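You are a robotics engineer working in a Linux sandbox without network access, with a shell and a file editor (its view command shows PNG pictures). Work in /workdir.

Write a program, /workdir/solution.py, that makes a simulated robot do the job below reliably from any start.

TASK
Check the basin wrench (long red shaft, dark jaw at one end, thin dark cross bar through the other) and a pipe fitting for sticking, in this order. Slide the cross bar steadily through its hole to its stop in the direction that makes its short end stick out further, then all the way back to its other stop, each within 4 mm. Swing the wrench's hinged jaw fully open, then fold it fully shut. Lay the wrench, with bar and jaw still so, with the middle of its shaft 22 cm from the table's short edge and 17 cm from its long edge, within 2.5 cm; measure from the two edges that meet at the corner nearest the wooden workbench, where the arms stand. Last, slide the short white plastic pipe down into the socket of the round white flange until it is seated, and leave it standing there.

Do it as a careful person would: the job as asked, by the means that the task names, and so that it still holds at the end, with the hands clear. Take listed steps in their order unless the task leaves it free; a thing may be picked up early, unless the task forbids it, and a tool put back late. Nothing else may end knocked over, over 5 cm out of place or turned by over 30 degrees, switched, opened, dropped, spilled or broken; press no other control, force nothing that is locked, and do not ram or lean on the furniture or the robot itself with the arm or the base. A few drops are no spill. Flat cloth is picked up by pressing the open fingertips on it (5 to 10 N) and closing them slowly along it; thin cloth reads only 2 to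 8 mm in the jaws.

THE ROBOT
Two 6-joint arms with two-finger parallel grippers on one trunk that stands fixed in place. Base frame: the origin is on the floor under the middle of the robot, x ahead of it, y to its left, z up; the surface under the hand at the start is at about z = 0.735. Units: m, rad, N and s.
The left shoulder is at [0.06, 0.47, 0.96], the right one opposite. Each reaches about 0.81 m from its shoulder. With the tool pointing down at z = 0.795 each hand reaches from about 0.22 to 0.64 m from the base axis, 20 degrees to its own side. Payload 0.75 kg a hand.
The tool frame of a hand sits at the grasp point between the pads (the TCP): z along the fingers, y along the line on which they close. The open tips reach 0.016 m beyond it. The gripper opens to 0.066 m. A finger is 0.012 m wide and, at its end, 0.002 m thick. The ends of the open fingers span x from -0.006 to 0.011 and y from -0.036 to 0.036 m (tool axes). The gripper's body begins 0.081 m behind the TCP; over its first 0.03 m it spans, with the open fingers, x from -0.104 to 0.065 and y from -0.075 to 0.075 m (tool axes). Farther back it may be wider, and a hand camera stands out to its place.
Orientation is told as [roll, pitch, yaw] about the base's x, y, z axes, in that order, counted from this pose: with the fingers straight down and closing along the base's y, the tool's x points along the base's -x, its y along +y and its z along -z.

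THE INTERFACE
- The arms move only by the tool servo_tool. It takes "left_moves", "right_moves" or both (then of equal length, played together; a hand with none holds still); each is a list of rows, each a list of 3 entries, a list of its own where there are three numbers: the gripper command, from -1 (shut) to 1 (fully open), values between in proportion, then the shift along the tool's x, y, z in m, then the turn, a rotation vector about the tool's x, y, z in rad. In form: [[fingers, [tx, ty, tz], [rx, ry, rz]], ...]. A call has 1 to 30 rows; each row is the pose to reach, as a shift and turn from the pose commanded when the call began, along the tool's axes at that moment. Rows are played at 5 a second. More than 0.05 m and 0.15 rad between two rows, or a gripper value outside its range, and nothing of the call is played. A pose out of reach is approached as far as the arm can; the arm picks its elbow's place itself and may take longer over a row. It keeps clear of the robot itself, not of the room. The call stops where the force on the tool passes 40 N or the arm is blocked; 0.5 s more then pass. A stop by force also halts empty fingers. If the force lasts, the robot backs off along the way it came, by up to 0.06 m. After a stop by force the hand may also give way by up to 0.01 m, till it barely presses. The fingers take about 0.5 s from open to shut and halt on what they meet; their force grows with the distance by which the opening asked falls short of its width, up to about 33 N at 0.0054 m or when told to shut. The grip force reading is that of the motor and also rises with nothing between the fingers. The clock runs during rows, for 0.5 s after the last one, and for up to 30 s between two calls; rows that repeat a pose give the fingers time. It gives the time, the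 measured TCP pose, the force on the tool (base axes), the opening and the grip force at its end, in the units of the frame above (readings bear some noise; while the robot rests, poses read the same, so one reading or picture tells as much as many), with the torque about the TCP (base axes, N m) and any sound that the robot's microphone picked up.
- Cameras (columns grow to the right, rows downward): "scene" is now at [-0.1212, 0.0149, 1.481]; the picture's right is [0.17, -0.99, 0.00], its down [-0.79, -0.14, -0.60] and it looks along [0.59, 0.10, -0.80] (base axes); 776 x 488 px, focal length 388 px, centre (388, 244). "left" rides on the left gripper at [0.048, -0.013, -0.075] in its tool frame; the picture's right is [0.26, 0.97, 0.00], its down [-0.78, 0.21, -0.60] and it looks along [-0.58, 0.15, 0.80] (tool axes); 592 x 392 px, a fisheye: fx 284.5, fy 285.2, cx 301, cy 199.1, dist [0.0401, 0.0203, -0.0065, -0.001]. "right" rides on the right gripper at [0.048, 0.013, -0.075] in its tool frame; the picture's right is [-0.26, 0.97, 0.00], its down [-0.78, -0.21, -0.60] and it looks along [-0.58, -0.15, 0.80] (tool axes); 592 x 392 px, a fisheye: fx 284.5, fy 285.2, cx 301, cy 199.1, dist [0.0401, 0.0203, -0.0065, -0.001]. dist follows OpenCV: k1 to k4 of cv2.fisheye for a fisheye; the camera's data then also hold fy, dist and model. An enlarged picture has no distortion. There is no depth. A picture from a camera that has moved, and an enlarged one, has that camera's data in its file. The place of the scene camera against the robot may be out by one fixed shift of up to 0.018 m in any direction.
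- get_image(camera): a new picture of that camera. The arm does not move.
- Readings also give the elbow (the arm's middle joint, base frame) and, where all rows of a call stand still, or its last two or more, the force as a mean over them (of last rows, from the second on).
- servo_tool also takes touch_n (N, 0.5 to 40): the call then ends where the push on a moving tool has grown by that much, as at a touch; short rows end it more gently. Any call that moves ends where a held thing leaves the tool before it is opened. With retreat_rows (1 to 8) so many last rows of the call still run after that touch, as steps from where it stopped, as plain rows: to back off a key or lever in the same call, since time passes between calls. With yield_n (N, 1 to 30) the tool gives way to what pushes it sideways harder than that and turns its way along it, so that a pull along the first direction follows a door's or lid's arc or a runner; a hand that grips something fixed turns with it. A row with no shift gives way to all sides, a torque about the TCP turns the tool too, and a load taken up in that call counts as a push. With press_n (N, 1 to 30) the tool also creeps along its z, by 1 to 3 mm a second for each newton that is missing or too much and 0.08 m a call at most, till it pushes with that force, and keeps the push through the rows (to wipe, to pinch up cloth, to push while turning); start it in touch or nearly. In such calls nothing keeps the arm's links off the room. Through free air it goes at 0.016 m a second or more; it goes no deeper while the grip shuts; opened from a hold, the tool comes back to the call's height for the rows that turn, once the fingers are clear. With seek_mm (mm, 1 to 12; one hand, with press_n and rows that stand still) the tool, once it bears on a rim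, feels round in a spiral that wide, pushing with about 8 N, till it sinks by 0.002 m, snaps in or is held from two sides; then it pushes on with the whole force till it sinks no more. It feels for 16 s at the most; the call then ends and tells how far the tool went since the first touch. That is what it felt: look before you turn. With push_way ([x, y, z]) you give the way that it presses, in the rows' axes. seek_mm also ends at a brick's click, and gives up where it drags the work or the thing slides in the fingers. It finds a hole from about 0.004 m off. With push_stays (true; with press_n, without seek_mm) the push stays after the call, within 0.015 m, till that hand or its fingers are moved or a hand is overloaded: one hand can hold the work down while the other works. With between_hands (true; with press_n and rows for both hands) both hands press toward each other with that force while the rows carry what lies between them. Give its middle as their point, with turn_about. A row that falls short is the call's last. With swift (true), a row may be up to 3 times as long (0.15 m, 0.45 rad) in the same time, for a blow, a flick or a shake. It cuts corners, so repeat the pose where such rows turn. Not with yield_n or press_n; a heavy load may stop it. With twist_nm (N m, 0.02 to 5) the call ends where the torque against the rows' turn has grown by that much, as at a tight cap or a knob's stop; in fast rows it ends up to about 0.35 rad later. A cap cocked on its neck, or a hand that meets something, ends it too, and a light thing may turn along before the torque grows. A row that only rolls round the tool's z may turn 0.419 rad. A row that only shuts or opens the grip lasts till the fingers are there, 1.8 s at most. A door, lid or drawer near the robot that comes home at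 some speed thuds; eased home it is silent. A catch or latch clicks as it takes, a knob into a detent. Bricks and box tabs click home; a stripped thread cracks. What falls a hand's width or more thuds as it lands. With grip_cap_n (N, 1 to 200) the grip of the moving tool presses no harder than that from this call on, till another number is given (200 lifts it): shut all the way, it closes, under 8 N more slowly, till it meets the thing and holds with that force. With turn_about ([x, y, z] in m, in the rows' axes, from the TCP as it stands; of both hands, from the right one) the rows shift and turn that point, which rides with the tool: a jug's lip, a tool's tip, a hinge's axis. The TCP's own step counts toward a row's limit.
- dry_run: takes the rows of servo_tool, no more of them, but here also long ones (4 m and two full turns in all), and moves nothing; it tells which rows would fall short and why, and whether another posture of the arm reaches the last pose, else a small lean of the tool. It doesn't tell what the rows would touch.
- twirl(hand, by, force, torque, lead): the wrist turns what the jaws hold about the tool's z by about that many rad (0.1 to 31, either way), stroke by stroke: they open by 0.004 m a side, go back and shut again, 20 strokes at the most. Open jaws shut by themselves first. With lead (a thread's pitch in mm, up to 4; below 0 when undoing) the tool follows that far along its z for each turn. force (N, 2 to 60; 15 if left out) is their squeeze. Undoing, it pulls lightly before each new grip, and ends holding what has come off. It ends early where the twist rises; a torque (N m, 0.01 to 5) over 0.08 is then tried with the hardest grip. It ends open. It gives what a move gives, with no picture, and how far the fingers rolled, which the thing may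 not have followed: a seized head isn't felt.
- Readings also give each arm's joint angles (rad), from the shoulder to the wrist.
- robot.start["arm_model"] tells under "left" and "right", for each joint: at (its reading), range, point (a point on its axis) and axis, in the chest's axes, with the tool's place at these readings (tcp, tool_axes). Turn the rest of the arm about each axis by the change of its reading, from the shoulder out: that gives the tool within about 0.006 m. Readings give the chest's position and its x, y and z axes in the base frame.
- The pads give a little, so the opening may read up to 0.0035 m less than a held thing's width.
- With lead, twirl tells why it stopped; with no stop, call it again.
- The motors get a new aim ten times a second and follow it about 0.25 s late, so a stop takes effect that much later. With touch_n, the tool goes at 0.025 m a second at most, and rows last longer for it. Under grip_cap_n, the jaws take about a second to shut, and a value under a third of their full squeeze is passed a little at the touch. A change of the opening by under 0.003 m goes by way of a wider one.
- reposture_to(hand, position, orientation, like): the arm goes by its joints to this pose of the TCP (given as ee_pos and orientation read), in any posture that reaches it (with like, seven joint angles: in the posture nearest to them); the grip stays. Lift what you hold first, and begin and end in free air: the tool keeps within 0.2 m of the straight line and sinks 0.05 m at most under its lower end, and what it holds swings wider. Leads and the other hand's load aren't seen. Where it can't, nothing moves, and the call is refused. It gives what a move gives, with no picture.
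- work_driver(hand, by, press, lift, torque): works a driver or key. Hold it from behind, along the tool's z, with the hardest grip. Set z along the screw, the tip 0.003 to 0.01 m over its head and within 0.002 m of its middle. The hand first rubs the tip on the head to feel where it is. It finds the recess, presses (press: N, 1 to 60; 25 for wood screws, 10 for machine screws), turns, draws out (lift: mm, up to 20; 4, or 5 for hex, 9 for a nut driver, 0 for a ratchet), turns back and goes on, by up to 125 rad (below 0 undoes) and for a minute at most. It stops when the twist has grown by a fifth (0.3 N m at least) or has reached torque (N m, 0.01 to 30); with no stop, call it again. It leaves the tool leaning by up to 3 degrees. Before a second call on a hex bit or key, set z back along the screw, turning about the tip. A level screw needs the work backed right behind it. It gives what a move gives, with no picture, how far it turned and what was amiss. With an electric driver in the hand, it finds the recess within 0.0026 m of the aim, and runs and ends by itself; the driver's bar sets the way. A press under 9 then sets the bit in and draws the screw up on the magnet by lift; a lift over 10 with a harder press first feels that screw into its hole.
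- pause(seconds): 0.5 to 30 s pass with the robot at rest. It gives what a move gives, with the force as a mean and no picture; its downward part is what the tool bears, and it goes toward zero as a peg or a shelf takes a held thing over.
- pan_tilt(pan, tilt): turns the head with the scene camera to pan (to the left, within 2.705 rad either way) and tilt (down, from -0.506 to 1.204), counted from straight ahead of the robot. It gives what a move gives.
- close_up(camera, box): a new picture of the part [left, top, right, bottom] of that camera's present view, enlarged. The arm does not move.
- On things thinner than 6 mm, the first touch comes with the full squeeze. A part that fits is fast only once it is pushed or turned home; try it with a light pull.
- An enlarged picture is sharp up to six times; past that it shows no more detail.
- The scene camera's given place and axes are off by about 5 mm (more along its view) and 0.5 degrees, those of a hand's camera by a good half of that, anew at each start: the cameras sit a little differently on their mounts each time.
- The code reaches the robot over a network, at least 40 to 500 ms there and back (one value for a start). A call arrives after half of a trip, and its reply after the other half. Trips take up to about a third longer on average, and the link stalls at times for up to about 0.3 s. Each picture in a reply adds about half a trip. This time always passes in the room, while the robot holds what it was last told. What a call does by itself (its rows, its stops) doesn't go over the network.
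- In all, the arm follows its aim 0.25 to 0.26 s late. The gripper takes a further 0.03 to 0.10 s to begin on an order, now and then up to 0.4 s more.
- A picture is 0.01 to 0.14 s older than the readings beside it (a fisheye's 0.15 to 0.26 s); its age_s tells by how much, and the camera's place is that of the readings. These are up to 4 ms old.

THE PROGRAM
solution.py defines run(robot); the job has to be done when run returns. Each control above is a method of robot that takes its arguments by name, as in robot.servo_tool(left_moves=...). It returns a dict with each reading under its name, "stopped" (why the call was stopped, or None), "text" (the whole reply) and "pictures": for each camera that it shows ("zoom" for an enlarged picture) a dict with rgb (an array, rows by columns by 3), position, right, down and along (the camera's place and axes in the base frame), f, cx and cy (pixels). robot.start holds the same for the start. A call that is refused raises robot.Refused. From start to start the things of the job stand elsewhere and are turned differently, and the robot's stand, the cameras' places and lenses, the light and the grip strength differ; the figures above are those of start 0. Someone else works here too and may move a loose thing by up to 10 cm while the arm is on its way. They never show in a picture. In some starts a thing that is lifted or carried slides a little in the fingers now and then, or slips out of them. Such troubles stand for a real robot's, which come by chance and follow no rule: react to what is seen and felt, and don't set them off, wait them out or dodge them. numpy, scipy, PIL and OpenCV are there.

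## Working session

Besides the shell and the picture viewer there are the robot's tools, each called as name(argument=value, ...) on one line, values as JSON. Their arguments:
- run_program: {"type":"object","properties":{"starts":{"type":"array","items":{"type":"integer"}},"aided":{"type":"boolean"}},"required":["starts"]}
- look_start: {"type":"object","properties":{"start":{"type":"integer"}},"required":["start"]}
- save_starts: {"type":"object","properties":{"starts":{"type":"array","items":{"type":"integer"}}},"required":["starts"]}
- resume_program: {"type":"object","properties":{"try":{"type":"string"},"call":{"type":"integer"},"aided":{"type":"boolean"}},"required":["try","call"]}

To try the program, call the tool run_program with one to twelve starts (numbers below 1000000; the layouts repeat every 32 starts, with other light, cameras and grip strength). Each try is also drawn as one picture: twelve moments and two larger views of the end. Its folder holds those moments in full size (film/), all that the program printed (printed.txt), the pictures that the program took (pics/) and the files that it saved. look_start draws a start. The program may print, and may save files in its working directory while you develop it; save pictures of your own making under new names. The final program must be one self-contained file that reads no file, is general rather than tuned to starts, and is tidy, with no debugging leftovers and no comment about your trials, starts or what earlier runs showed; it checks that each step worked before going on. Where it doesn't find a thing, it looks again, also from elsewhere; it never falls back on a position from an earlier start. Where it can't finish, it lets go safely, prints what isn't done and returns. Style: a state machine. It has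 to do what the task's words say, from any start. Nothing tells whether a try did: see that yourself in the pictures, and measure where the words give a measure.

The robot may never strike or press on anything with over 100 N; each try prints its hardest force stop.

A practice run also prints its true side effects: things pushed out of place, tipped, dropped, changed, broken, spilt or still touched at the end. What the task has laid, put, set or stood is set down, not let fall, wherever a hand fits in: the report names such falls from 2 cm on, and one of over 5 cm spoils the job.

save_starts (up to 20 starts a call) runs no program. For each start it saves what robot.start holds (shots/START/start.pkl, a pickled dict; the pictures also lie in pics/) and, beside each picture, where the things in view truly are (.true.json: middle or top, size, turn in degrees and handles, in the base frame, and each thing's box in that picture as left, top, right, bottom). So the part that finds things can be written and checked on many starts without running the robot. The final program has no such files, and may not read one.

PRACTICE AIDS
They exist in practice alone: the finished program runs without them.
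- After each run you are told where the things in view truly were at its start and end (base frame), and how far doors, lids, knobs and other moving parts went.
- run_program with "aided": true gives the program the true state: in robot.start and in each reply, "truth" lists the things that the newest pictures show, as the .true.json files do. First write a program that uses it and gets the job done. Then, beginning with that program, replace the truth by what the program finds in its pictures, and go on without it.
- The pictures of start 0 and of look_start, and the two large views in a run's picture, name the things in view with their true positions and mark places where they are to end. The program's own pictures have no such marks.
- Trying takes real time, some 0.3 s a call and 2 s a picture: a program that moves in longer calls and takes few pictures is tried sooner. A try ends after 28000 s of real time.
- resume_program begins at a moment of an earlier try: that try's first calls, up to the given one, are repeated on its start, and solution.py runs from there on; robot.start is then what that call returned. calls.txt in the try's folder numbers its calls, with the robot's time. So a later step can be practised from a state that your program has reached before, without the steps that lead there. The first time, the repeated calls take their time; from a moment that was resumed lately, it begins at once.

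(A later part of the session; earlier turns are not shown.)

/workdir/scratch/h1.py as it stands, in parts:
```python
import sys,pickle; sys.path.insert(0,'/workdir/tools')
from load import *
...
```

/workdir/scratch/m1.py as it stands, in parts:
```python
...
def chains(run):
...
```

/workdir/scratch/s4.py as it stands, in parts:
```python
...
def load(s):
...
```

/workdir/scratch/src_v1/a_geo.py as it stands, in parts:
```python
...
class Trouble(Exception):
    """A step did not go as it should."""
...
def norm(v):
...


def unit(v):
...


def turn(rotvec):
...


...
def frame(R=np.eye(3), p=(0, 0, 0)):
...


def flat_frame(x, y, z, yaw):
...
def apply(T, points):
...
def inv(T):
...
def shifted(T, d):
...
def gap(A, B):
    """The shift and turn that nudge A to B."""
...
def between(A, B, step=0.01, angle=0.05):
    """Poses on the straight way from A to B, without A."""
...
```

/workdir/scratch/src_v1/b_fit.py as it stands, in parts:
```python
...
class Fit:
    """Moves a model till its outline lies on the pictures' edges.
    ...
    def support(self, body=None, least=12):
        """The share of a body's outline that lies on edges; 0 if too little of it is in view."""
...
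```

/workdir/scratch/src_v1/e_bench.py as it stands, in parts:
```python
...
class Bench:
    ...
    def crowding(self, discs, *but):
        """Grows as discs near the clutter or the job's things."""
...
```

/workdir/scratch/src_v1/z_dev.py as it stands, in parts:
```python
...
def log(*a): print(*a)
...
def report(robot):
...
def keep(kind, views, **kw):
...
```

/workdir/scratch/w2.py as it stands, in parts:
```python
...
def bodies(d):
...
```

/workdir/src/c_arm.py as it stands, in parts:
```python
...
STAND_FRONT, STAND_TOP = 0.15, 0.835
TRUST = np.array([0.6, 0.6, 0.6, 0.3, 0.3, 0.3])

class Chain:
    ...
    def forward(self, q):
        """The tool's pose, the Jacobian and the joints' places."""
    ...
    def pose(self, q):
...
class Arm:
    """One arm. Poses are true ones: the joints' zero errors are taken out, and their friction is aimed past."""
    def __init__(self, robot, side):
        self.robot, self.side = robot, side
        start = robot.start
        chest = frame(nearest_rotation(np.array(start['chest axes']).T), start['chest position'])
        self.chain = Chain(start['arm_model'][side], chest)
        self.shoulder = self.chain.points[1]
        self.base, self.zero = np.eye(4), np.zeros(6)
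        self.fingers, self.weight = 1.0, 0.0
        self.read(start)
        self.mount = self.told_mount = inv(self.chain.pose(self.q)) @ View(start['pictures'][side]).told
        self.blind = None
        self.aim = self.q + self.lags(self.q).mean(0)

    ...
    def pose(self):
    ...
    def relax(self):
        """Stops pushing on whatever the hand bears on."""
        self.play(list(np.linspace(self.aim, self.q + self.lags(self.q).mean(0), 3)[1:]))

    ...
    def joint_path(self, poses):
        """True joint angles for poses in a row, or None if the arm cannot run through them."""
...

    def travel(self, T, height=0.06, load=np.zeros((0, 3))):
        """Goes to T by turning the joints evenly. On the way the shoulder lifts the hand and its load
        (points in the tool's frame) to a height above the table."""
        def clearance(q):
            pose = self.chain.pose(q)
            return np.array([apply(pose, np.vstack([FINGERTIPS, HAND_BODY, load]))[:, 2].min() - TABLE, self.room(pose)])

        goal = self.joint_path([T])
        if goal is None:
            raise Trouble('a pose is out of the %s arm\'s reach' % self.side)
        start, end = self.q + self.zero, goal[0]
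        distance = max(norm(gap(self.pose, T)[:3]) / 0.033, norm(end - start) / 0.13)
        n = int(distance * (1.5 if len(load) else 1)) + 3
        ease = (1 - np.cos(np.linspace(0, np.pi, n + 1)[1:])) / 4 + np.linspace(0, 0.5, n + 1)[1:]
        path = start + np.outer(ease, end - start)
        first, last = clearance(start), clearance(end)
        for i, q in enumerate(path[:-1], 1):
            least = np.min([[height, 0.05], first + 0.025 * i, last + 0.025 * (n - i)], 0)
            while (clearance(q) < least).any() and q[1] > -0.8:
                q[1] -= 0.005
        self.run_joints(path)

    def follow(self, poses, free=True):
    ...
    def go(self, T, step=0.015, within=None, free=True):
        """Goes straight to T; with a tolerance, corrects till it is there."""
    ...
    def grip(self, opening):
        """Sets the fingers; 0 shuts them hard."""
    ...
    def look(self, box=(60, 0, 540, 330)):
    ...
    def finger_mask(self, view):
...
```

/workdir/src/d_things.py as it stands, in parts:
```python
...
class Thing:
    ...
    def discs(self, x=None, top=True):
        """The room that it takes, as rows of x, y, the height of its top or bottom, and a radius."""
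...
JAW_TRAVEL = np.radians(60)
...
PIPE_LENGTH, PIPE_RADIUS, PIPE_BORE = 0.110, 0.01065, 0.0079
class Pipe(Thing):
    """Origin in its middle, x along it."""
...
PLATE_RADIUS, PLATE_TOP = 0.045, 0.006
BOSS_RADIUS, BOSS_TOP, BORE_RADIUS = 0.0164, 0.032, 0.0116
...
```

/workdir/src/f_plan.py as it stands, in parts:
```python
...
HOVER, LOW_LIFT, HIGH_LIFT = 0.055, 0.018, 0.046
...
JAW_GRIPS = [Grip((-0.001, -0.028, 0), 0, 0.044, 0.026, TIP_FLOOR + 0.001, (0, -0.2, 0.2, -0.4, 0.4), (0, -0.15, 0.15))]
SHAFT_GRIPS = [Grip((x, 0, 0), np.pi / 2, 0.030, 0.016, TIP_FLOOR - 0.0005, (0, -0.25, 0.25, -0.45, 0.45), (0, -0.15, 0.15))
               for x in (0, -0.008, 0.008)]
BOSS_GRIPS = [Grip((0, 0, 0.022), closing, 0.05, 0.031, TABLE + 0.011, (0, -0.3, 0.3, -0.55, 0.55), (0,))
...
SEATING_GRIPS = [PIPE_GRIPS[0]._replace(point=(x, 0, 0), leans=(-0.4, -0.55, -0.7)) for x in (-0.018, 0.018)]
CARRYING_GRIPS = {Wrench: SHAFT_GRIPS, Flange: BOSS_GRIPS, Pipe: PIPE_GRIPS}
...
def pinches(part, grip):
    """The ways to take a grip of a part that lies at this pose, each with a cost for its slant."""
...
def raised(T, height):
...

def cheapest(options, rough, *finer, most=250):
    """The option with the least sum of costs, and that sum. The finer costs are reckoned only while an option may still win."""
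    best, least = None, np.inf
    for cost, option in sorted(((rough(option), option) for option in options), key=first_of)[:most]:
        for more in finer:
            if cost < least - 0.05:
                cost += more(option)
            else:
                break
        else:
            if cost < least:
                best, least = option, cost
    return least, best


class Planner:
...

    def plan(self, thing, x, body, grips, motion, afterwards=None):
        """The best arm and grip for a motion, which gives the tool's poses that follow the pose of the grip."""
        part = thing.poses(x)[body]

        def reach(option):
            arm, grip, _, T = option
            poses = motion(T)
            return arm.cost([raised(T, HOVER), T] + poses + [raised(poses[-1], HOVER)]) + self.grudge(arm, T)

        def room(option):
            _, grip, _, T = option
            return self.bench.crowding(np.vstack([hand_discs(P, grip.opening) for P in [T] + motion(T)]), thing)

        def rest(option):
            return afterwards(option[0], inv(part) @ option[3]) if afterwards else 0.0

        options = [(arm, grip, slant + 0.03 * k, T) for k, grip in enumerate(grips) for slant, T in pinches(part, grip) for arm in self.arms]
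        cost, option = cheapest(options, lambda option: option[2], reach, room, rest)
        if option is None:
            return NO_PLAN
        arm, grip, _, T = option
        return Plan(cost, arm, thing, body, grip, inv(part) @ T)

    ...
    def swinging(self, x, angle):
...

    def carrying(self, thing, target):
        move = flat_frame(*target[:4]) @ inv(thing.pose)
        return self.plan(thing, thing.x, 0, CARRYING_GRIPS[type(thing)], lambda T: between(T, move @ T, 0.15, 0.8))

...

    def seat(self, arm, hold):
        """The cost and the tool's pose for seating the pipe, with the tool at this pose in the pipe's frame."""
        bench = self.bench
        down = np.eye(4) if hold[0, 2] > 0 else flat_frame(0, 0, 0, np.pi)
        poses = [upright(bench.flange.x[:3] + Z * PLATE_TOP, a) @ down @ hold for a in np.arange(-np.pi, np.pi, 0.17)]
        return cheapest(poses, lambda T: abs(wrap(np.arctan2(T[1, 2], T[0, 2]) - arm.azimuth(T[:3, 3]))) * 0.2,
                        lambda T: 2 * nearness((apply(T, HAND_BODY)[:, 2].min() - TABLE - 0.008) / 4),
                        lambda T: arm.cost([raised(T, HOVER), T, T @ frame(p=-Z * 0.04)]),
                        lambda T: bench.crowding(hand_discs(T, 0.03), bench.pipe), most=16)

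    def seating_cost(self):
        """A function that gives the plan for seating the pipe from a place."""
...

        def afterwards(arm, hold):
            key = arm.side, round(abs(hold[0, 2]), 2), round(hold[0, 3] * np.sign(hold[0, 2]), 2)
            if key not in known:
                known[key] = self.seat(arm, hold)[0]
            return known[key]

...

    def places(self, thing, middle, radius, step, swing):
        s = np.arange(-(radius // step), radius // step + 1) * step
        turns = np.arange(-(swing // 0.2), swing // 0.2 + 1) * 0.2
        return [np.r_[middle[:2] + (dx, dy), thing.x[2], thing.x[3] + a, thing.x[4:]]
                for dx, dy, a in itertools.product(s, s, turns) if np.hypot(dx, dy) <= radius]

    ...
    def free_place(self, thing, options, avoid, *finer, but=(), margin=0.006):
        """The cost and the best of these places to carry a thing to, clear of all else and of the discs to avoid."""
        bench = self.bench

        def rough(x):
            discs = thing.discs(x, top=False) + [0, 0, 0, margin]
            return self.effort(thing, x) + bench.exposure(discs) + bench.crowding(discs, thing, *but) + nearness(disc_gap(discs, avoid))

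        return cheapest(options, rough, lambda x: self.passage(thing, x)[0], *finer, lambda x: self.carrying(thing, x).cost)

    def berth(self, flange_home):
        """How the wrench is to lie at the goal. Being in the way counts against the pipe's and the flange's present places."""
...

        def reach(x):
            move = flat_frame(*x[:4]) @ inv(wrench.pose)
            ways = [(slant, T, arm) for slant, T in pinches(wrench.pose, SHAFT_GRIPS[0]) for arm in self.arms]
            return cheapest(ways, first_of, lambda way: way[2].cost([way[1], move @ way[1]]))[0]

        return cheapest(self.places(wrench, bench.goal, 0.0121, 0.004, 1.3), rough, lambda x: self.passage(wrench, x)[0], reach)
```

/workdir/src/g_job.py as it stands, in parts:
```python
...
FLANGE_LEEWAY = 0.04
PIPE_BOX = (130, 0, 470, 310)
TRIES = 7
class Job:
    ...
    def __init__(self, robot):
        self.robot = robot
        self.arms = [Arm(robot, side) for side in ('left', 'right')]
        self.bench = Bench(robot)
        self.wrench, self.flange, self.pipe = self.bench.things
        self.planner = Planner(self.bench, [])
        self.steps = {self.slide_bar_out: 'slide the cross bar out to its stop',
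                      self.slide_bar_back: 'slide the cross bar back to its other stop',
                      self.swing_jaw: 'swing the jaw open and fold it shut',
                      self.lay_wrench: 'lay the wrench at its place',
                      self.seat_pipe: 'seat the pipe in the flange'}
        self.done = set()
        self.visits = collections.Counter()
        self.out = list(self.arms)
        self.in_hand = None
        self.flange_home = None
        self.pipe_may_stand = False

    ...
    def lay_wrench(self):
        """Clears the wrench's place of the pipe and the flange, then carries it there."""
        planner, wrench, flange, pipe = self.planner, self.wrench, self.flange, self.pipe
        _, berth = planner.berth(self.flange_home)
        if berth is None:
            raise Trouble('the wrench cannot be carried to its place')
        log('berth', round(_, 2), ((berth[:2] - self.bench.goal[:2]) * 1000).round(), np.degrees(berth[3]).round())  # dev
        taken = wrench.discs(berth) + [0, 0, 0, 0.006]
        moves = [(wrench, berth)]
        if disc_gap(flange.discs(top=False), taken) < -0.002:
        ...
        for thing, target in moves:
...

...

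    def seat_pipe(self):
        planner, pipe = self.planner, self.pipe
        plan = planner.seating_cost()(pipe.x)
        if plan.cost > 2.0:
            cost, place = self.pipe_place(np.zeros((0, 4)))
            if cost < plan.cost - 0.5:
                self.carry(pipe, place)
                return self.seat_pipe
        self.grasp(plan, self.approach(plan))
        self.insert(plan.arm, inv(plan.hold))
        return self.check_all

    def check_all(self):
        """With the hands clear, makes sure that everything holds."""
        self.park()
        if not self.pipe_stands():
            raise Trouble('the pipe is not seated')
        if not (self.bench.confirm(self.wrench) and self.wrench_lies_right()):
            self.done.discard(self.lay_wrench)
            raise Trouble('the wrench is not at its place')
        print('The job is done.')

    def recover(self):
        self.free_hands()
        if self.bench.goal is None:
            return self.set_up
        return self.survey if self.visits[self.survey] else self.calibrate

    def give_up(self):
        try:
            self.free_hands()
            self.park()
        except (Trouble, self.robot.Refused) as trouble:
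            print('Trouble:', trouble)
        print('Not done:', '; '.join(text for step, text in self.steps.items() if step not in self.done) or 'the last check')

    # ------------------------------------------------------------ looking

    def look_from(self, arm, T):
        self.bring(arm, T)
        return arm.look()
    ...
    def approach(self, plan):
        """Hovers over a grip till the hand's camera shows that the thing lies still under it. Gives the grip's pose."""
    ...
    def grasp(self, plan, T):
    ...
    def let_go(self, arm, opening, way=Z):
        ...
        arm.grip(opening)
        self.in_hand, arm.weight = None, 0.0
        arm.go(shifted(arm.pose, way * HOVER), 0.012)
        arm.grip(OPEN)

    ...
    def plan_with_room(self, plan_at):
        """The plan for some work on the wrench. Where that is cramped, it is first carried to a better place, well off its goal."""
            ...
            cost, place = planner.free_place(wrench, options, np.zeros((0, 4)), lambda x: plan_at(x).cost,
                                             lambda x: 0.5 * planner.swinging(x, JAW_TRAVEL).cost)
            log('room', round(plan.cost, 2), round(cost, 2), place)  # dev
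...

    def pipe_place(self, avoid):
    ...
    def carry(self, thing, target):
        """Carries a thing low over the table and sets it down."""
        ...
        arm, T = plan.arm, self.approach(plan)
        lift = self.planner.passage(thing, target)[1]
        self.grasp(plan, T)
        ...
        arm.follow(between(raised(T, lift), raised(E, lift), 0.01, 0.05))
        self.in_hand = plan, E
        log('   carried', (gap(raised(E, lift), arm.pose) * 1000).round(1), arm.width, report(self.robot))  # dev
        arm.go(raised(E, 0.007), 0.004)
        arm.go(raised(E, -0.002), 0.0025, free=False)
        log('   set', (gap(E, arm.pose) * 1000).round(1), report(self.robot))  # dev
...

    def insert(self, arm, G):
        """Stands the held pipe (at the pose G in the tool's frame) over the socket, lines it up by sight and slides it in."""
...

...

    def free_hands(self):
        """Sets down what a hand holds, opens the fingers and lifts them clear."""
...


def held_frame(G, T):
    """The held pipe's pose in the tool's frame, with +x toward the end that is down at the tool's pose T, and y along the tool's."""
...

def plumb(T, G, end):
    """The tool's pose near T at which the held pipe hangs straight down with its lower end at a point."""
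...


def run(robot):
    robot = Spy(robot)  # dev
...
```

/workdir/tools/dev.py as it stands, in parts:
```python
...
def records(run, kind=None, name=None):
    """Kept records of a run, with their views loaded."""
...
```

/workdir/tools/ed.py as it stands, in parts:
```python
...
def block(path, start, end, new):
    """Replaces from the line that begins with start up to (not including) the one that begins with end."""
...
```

View /workdir/scratch/a.png

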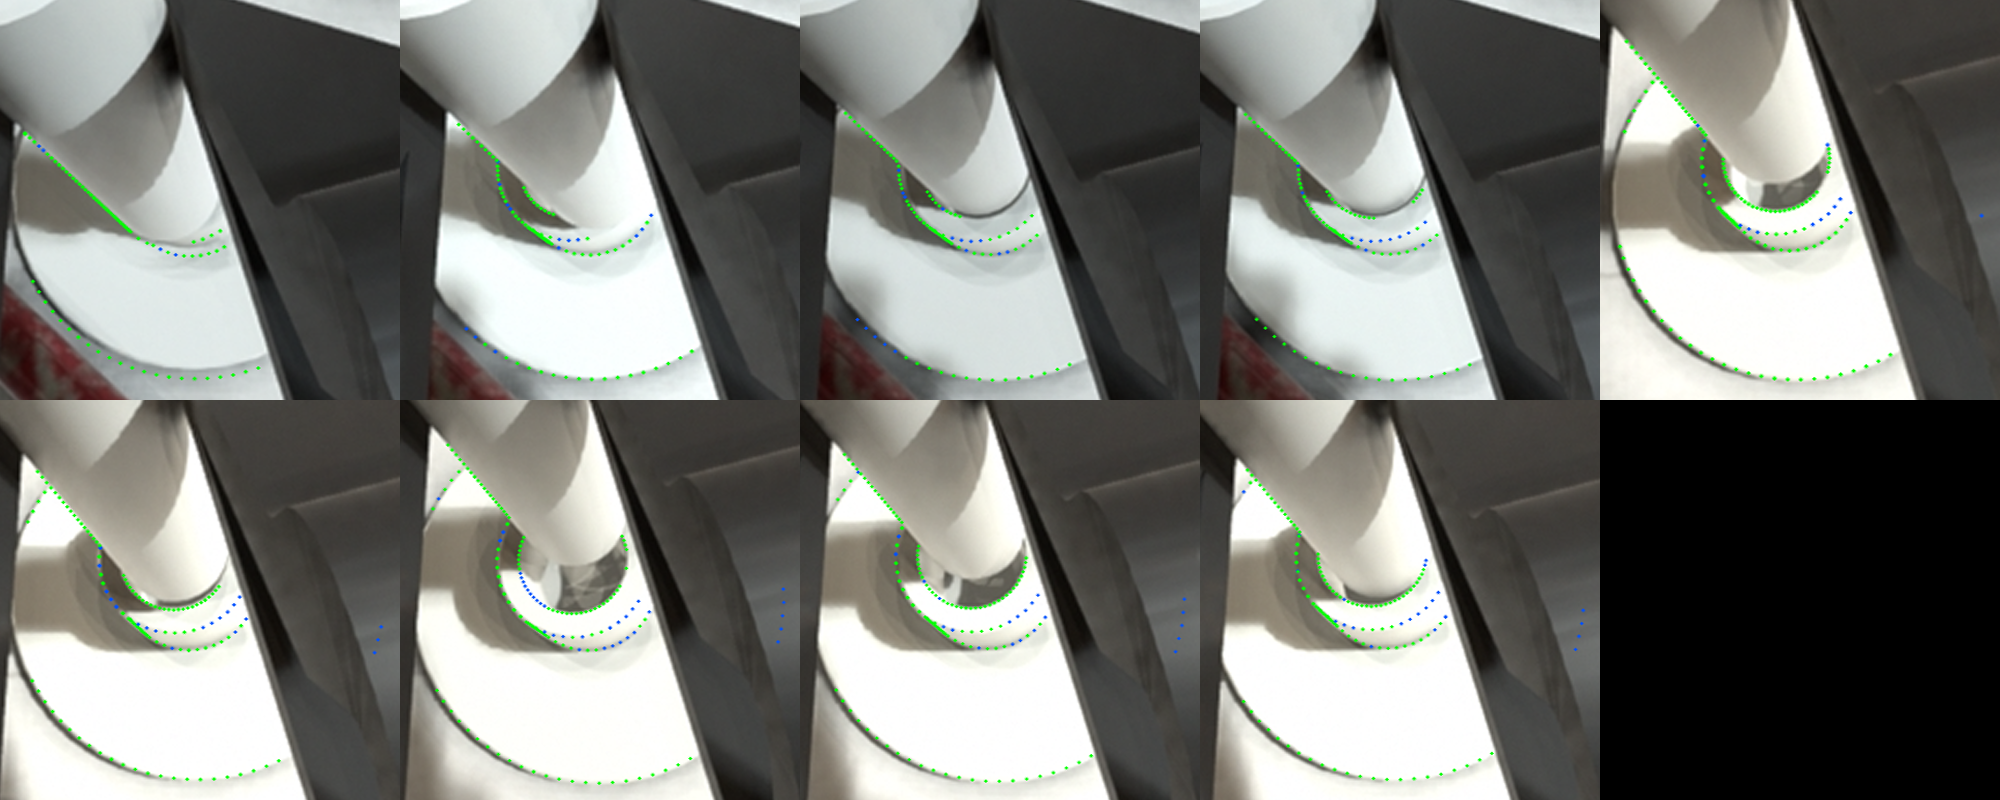

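```bash
cd /workdir; cat > scratch/v3.py <<'EOF'
import sys; sys.path.insert(0,'tools'); from dev import *
def groups(run):
    out=[]; cur=[]
    for r in pickle.load(open(glob.glob(f'runs/{run}*')[0]+'/log.pkl','rb')): pass
    R=[r for r in records(run) if r['kind'] in('insert','seated','track')]
    for r in R:
        if r['kind']=='track':
            if cur: out.append(cur); cur=[]
        elif r['views']: cur.append(r)
    return out+([cur] if cur else [])
if __name__=='__main__':
  for run in ('028_start3','028_start22','022_start0','022_start9','022_start25'):
    for g in groups(run)[:3]:
        G0=g[0]['G']; lean=min((0.35,0.4,0.55,0.7),key=lambda a:abs(a-np.arcsin(G0[2,0])))
        ax=np.array([-np.cos(lean),0,np.sin(lean)]); G=frame(np.array([ax,Y,np.cross(ax,Y)]).T,G0[:3,3])
        res=[]
        for r in g:
            v=copy.copy(r['views'][0]); a=Arm.__new__(Arm); a.mount=r['mount']; a.width=0.0198; v.blind=a.finger_mask(v); v.pose=r['mount']
            poses=lambda x:[G@frame(turn([0,x[3],x[4]]),x[:3])]
            row=[]
            for sp in ([0.006,0.0006,0.001,0.03,0.01],[0.006,0.0006,0.002,0,0.01]):
                f=max((Fit([v],Pipe.bodies,poses,[al,0,0,0,0],sp,(0.004,0.002,0.001,0.0005)) for al in (0,-0.004,0.004)),key=lambda f:f.support())
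                row+=[*(apply(inv(G)@poses(f.x)[0],X*0.055)-X*0.055)*1000,f.x[3]*1000,f.support()]
            res.append(row)
        res=np.array(res); print(run,'lean',lean,len(g),'free: mean',res[:,:5].mean(0).round(2),'sd',res[:,:4].std(0).round(2),'| fixed: mean',res[:,[5,6,7,9]].mean(0).round(2),'sd',res[:,5:8].std(0).round(2))
EOF
python3 scratch/v3.py
```

```text
028_start3 lean 0.7 5 free: mean [  0.01  -0.15   0.9  -17.92   0.95] sd [0.09 0.35 0.68 5.82] | fixed: mean [ 0.31 -0.15 -1.21  0.94] sd [0.21 0.99 0.15]
028_start22 lean 0.55 9 free: mean [-0.04  0.05 -0.16  3.1   0.87] sd [0.08 0.19 0.37 3.82] | fixed: mean [0.02 0.16 0.11 0.87] sd [0.19 0.27 0.16]
022_start0 lean 0.55 3 free: mean [ 0.15 -0.14 -0.41  3.79  0.97] sd [0.06 0.09 0.06 0.17] | fixed: mean [ 0.21 -0.22 -0.1   0.97] sd [0.07 0.12 0.07]
022_start0 lean 0.55 3 free: mean [ 0.08  0.19 -0.33  1.36  0.97] sd [0.01 0.1  0.03 0.14] | fixed: mean [ 0.1   0.18 -0.25  0.97] sd [0.01 0.1  0.03]
022_start0 lean 0.55 4 free: mean [-0.15  0.65 -0.49  1.76  0.96] sd [0.17 0.71 1.02 9.17] | fixed: mean [-0.35  0.47 -0.18  0.95] sd [0.07 0.37 0.22]
022_start9 lean 0.35 3 free: mean [-1.23 -0.11 -0.29 -4.45  0.94] sd [ 1.82  0.61  1.23 14.12] | fixed: mean [ 0.17 -0.66 -1.61  0.99] sd [0.02 0.   0.09]
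022_start9 lean 0.55 3 free: mean [ 0.05  0.04  0.05 -2.49  0.97] sd [0.02 0.05 0.1  0.65] | fixed: mean [ 0.02 -0.04 -0.17  0.97] sd [0.02 0.09 0.03]
022_start9 lean 0.35 3 free: mean [  0.06  -0.33   0.08 -17.42   0.94] sd [0.05 0.11 0.05 6.89] | fixed: mean [ 0.06 -0.27 -0.08  0.96] sd [0.01 0.04 0.08]
022_start25 lean 0.35 3 free: mean [ -0.    -0.11   1.1  -21.28   0.94] sd [0.01 0.05 0.07 1.58] | fixed: mean [-0.   -0.39  0.01  0.91] sd [0.09 0.28 0.54]
022_start25 lean 0.55 3 free: mean [-0.13  0.97  0.06 10.21  0.98] sd [0.12 0.2  0.9  7.02] | fixed: mean [-0.23  1.51  1.27  0.98] sd [0.07 0.23 0.09]
022_start25 lean 0.4 3 free: mean [ -0.23   1.09   3.92 -42.24   0.96] sd [0.12 0.13 0.04 1.41] | fixed: mean [ 0.06 -0.49 -0.41  0.86] sd [0.16 0.22 0.16]
```

```bash
cd /workdir; cat > scratch/m8.py <<'EOF'
import sys; sys.path.insert(0,'scratch'); from m1 import *
A=chains('028_start18')
def moment(a,q,W):
    T,J,P=a.chain.forward(q); out=np.cross(J[3:,1],Z); x=(np.array([P[2],P[4],T[:3,3]])-P[1])@out
    return x.round(3), round(x@[12,18,4.5+W],2)
a=A['left']
for q,W,note in (([45.6,48.5,72.1,0,50.7,98],5,'stall'),([45.6,46.5,76.4,0,48.7,98],5,'lifts'),([53,62,51,-3,42,7],0,'free right ok'),([46,53,64,0,57,98],5,'stall')):
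    print(note,moment(a,np.radians(q),W))
rows=[]
for run in ('022_start0','022_start9','022_start25','028_start3','028_start18','028_start22'):
    for r in pickle.load(open(f'runs/{run}/log.pkl','rb')):
        if r['kind']=='move' and r['way'][1]<0:
            W=5*(0.0155<r['width']<0.018)
            rows.append((moment(A[r['side']],r['q0'],W)[1],moment(A[r['side']],r['q'],W)[1],W,round(np.degrees(r['q']-r['path'][-1])[1],2),run))
for r in sorted(rows,reverse=True)[:22]: print(r)
EOF
python3 scratch/m8.py
```

```text
stall (array([0.264, 0.522, 0.553]), np.float64(17.82))
lifts (array([0.259, 0.51 , 0.54 ]), np.float64(17.42))
free right ok (array([0.293, 0.569, 0.654]), np.float64(16.7))
stall (array([0.275, 0.543, 0.564]), np.float64(18.43))
(np.float64(18.91), np.float64(18.94), 5, np.float64(0.09), '028_start18')
(np.float64(18.48), np.float64(18.54), 5, np.float64(0.06), '028_start18')
(np.float64(18.47), np.float64(17.07), 5, np.float64(1.23), '022_start0')
(np.float64(18.42), np.float64(18.42), 5, np.float64(1.62), '028_start18')
(np.float64(18.22), np.float64(17.89), 5, np.float64(1.26), '022_start9')
(np.float64(17.89), np.float64(17.84), 5, np.float64(-0.1), '022_start9')
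(np.float64(17.3), np.float64(15.74), 5, np.float64(1.01), '022_start9')
(np.float64(17.07), np.float64(17.09), 5, np.float64(0.19), '022_start0')
(np.float64(16.74), np.float64(16.59), 0, np.float64(-1.25), '028_start18')
(np.float64(16.63), np.float64(16.49), 0, np.float64(0.07), '022_start0')
(np.float64(16.61), np.float64(16.46), 0, np.float64(-0.18), '022_start0')
(np.float64(16.6), np.float64(16.51), 0, np.float64(0.07), '022_start0')
(np.float64(16.57), np.float64(16.5), 0, np.float64(0.24), '022_start0')
(np.float64(16.53), np.float64(16.52), 0, np.float64(0.16), '022_start0')
(np.float64(16.53), np.float64(5.19), 0, np.float64(-0.27), '028_start22')
(np.float64(16.51), np.float64(14.55), 0, np.float64(-0.34), '022_start0')
(np.float64(16.5), np.float64(14.59), 0, np.float64(-0.02), '022_start0')
(np.float64(16.48), np.float64(5.25), 0, np.float64(0.28), '022_start0')
(np.float64(16.46), np.float64(5.07), 0, np.float64(-0.72), '022_start0')
(np.float64(16.28), np.float64(16.17), 0, np.float64(-0.09), '022_start0')
(np.float64(16.27), np.float64(16.1), 0, np.float64(-0.14), '022_start0')
(np.float64(16.19), np.float64(16.17), 0, np.float64(0.12), '022_start0')
```

```bash
cd /workdir; python3 - <<'EOF'
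import sys; sys.path.insert(0,'/workdir/tools'); from ed import *
C='c_arm.py'
sub(C, "TRUST = np.array(", "SHOULDER_STRENGTH = 17.2\nTRUST = np.array(")
sub(C, "        self.fingers, self.weight = 1.0, 0.0\n", "        self.fingers, self.weight, self.strength = 1.0, 0.0, SHOULDER_STRENGTH\n")
sub(C, "    def travel(self, T,", '''    def moment(self, q, weight):
        """The torque that the arm and its load put on the shoulder."""
        T, _, points = self.chain.forward(q)
        return norm((np.array([points[2], points[4], T[:3, 3]]) - points[1])[:, :2]) @ [12, 18, 4.5 + weight]

    def can_carry(self, poses, weight):
        """Whether the shoulder is strong enough to rise wherever these poses ask it to."""
        path = self.joint_path(poses)
        return path is not None and all(b[1] >= a[1] or self.moment(a, weight) < self.strength for a, b in zip(path, path[1:]))

    def travel(self, T,''')
sub(C, '''        """Stops pushing on whatever the hand bears on."""
''', '''        """Stops pushing on or holding up whatever the hand is at."""
        self.weight = 0.0
''')
F='f_plan.py'
sub(F, "(0, -0.25, 0.25, -0.45, 0.45), (0, -0.15, 0.15))\n               for x in (0, -0.008, 0.008)]", "(0, -0.25, 0.25, -0.45, 0.45), (0,))\n               for x in (0, -0.008, 0.008)]")
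sub(F, "return afterwards(option[0], inv(part) @ option[3]) if afterwards else 0.0", "return more(option[0], option[3]) if more else 0.0")
sub(F, '''motion, afterwards=None):
        """The best arm and grip for a motion, which gives the tool's poses that follow the pose of the grip."""''', '''motion, more=None):
        """The best arm and grip for a motion, which gives the tool's poses that follow the pose of the grip.
        A further cost may be given as a function of the arm and that pose."""''')
block(F, "    def carrying(self, thing, target):", "    def seat(self", '''    def lifting(self, x):
        wrench = self.bench.wrench
        return self.plan(wrench, x, 0, SHAFT_GRIPS[:1], lambda T: [T], lambda arm, T: 2.5 * (not arm.can_carry([T, raised(T, LOW_LIFT)], wrench.weight)))

    def passages(self, thing, target):
        """The costs and heights for taking a thing past all that lies on its way to a place, the best first. At no height it is drawn."""
        way = np.vstack([thing.discs(x, top=False) for x in np.linspace(thing.x, target, 12)[1:]])
        return sorted((extra + self.bench.crowding(way + [0, 0, lift - 0.008, 0], thing), lift)
                      for lift, extra in ((LOW_LIFT, 0), (HIGH_LIFT, 0.6), (0, 1.0)))

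    def passage(self, thing, target, passages, arm, T):
        """The best of these passages that an arm has the strength for, from a grip at T."""
        way = [T] + between(T, flat_frame(*target[:4]) @ inv(thing.pose) @ T, 0.05, 0.3)
        return next((cost, lift) for cost, lift in passages if not lift or arm.can_carry([T] + [raised(P, lift) for P in way], thing.weight))

    def carrying(self, thing, target):
        """The plan for carrying a thing; its cost leaves out that of the best passage."""
        move, passages = flat_frame(*target[:4]) @ inv(thing.pose), self.passages(thing, target)
        return self.plan(thing, thing.x, 0, CARRYING_GRIPS[type(thing)], lambda T: between(T, move @ T, 0.15, 0.8),
                         lambda arm, T: self.passage(thing, target, passages, arm, T)[0] - passages[0][0])

''')
sub(F, "arm.cost([raised(T, HOVER), T, T @ frame(p=-Z * 0.04)])", "arm.cost([past_socket(T), T, T @ frame(p=-Z * 0.04)])")
sub(F, "def cheapest(options", '''def past_socket(T):
    """The tool's pose, from the one T with the pipe seated, at which its camera sees the whole socket in front of the pipe."""
    return shifted(T, unit(T[:3, 2] * [1, 1, 0]) * 0.022 + Z * 0.045)


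def cheapest(options''')
block(F, "        def afterwards(arm, hold):", "    def places(", '''        def seating(x):
            def afterwards(arm, T):
                hold = inv(flat_frame(*x[:4])) @ T
                key = arm.side, round(abs(hold[0, 2]), 2), round(hold[0, 3] * np.sign(hold[0, 2]), 2)
                if key not in known:
                    known[key] = self.seat(arm, hold)[0]
                return known[key]

            return self.plan(self.bench.pipe, x, 0, SEATING_GRIPS, lambda T: [T], afterwards)

        return seating

''')
sub(F, "lambda x: self.passage(thing, x)[0], *finer", "lambda x: self.passages(thing, x)[0][0], *finer")
block(F, "        def reach(x):\n            move = flat_frame(*x[:4]) @ inv(wrench.pose)", "\n\n\n", '''        def reach(x):
            move, passages = flat_frame(*x[:4]) @ inv(wrench.pose), self.passages(wrench, x)
            ways = [(slant, arm, T) for slant, T in pinches(wrench.pose, SHAFT_GRIPS[0]) for arm in self.arms]
            return cheapest(ways, first_of, lambda way: way[1].cost([way[2], move @ way[2]]),
                            lambda way: self.passage(wrench, x, passages, *way[1:])[0])[0]

        return cheapest(self.places(wrench, bench.goal, 0.0121, 0.004, 1.3), rough, reach)''')

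G='g_job.py'
sub(G, "        _, berth = planner.berth(self.flange_home)\n", "        self.plan_with_room(planner.lifting)\n        _, berth = planner.berth(self.flange_home)\n")
sub(G, "lambda x: 0.5 * planner.swinging(x, JAW_TRAVEL).cost)", "lambda x: 0.4 * planner.swinging(x, JAW_TRAVEL).cost, lambda x: 0.3 * planner.lifting(x).cost)")
sub(G, "        self.in_hand, arm.weight = None, 0.0\n", "        self.in_hand = None\n")
block(G, "        lift = self.planner.passage(thing, target)[1]", "        self.in_hand = plan, E", '''        _, lift = self.planner.passage(thing, target, self.planner.passages(thing, target), arm, T)
        self.grasp(plan, T)
        T = raised(T, arm.pose[2, 3] - T[2, 3])
        E = flat_frame(*target[:4]) @ inv(thing.pose) @ T
        if lift:
            arm.weight = thing.weight
            arm.go(raised(T, LOW_LIFT), 0.005)
            log('   lifted', lift, (gap(raised(T, LOW_LIFT), arm.pose) * 1000).round(1), report(self.robot))  # dev
            if arm.pose[2, 3] < T[2, 3] + LOW_LIFT / 2:
                arm.strength = arm.moment(arm.q + arm.zero, thing.weight) - 0.4
                raise Trouble('the %s is too heavy at this reach' % thing.name)
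            arm.go(raised(T, lift), 0.006)
        arm.follow(between(raised(T, lift), raised(E, lift), 0.01 if lift else 0.004, 0.05), free=lift > 0)
''')
sub(G, "        arm.go(raised(E, 0.007), 0.004)\n", "        arm.go(raised(E, min(lift, 0.007)), 0.004, free=lift > 0)\n")
block(G, "    def seat_pipe(self):", "    def check_all(self):", '''    def seat_pipe(self):
        """Takes up the pipe, from a better place if need be, and turns it upright by the socket."""
        planner, pipe = self.planner, self.pipe
        plan = planner.seating_cost()(pipe.x)
        if plan.cost > 2.0:
            cost, place = self.pipe_place(np.zeros((0, 4)))
            if cost < plan.cost - 0.5:
                self.carry(pipe, place)
                return self.seat_pipe
        arm = plan.arm
        self.grasp(plan, self.approach(plan))
        _, T = planner.seat(arm, plan.hold)
        self.held_pipe = held_frame(inv(plan.hold), T)
        arm.go(raised(arm.pose, 0.035), 0.007)
        self.pipe_may_stand = True
        arm.travel(past_socket(T), 0.045, apply(self.held_pipe, Pipe.bodies[0][0][0]))
        return self.find_socket

    def find_socket(self):
        """Looks at the socket past the pipe, then hangs the pipe just over it."""
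        arm = self.in_hand[0].arm
        arm.go(past_socket(self.plumb(arm, PLATE_TOP)), 0.006)
        self.sight_joint(arm, first=True)
        arm.go(self.plumb(arm, BOSS_TOP + 0.012), 0.005)
        arm.go(self.plumb(arm, BOSS_TOP + 0.004), 0.004)
        return self.enter_socket

    def enter_socket(self):
        """Sets the pipe on the socket's mouth; where it stays on the rim, rubs it lightly toward the middle."""
        arm = self.in_hand[0].arm
        for rubs in range(6):
            off = self.sight_joint(arm)
            if off[2] < -0.003:
                return self.push_home
            beyond = -0.001 * unit(off * [1, 1, 0]) * (rubs > 0)
            arm.go(shifted(self.plumb(arm, BOSS_TOP - 0.006), beyond), 0.002, free=False)
        arm.go(raised(arm.pose, 0.03), 0.005)
        return self.find_socket

    def push_home(self):
        """Slides the pipe down till it bears on its seat, and lets go."""
        arm = self.in_hand[0].arm
        T = self.plumb(arm, PLATE_TOP)
        arm.go(raised(T, -0.005), 0.002, free=False)
        log('   in', (gap(T, arm.pose) * 1000).round(1), report(self.robot))  # dev
        if arm.pose[2, 3] > T[2, 3] + 0.005:
            arm.go(raised(arm.pose, 0.04), 0.004)
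            return self.find_socket
        self.let_go(arm, 0.045, -arm.pose[:3, 2])
        arm.go(raised(arm.pose, 0.07))
        return self.check_all

''')
block(G, "    def insert(self, arm, G):", "    def free_hands(self):", '''    def plumb(self, arm, height):
        """The tool's pose at which the held pipe hangs straight down, with its lower end at this height over the flange's origin."""
        T = arm.pose
        T = frame(turn(np.cross((T @ self.held_pipe)[:3, 0], -Z)) @ T[:3, :3], T[:3, 3])
        return shifted(T, self.flange.x[:3] + Z * height - apply(T @ self.held_pipe, X * PIPE_LENGTH / 2))

    def sight_joint(self, arm, first=False):
        """Looks at the held pipe and the socket. Gives the way from the middle of the socket's mouth to the pipe's lower end."""
        view = arm.look(PIPE_BOX)
        self.sight_pipe(arm, view, first)
        self.sight_socket(view, view.pose @ inv(arm.mount) @ self.held_pipe, first)
        off = apply(arm.pose @ self.held_pipe, X * PIPE_LENGTH / 2) - self.flange.x[:3] - Z * BOSS_TOP
        log('   off', (off * 1000).round(1), report(self.robot))  # dev
        keep('insert', [view], G=self.held_pipe, tool=arm.pose, socket=self.flange.x[:3], mount=arm.mount, first=first)  # dev
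        return off

    def sight_pipe(self, arm, view, first):
        """Corrects the pipe's pose in the tool's frame. It is taken not to have tipped in the fingers unless that fits clearly better."""
        view = copy.copy(view)
        view.pose = arm.mount

        def poses(x):
            return [self.held_pipe @ frame(turn([0, x[3], x[4]]), x[:3])]

        def fit(along, tilt, play):
            return Fit([view], Pipe.bodies, poses, [along, 0, 0, tilt, 0], [0.006, 0.0006, 0.002, play, 0.01], FINE_REACHES)

        firm = max((fit(along, 0, 0) for along in (0, -0.005, 0.005)), key=Fit.support)
        loose = max((fit(along, tilt, 0.03) for along in (0, -0.01, 0.01) for tilt in (0, -0.1, 0.1, -0.2, 0.2)), key=Fit.support)
        best = loose if loose.support() > firm.support() + 0.08 else firm
        log('   pipe', (best.x * 1000).round(1), round(float(firm.support()), 2), round(float(loose.support()), 2))  # dev
        if best.support() < 0.6:
            raise Trouble('the pipe is not in the fingers as it should be')
        self.held_pipe = poses(best.x * (1 if first or best is loose else 0.6))[0]

    def sight_socket(self, view, pipe_pose, first):
        """Corrects the flange's place: widely at first, and later, when the pipe hides much of it, only nearby."""
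        flange = self.flange

        def support(fit):
            return (fit.support(0) + fit.support(1)) / 2

        shifts = itertools.product(np.arange(-2, 3) * 0.005, repeat=2) if first else [(0, 0)]
        fit = max((Fit([view], flange.bodies + [Pipe.bodies[0][:1]], lambda x: flange.poses(x) + [pipe_pose], flange.x + (dx, dy, 0, 0),
                       (0.005, 0.005, 0.0005, 0), FINE_REACHES[0 if first else 1:]) for dx, dy in shifts), key=support)
        log('   socket', ((fit.x - flange.x) * 1000).round(1), [round(float(fit.support(b)), 2) for b in range(2)])  # dev
        if support(fit) > 0.65:
            flange.x = np.r_[fit.x[:2], flange.x[2:]]
        elif first:
            raise Trouble('the flange is not where it was')

''')
block(G, "def plumb(T, G, end):", "def run(robot):", "")
sub(G, "PIPE_BOX = (130, 0, 470, 310)", "PIPE_BOX = (120, 0, 480, 340)\nFINE_REACHES = (0.004, 0.002, 0.001, 0.0005)")
sub(G, "        self.in_hand = None\n        self.flange_home", "        self.in_hand = self.held_pipe = None\n        self.flange_home")
EOF
tools/build.sh; sed -n '/def berth/,$p' src/f_plan.py | tail -12
```

```text
                    + nearness(bench.clutter_gap(discs)) + min(1.0, nearness(disc_gap(discs, pipe.discs()) - 0.006))
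                    + min(nearness(in_way - 0.002), 1 + (shift / 0.028) ** 4))

        def reach(x):
            move, passages = flat_frame(*x[:4]) @ inv(wrench.pose), self.passages(wrench, x)
            ways = [(slant, arm, T) for slant, T in pinches(wrench.pose, SHAFT_GRIPS[0]) for arm in self.arms]
            return cheapest(ways, first_of, lambda way: way[1].cost([way[2], move @ way[2]]),
                            lambda way: self.passage(wrench, x, passages, *way[1:])[0])[0]

        return cheapest(self.places(wrench, bench.goal, 0.0121, 0.004, 1.3), rough, reach)
```

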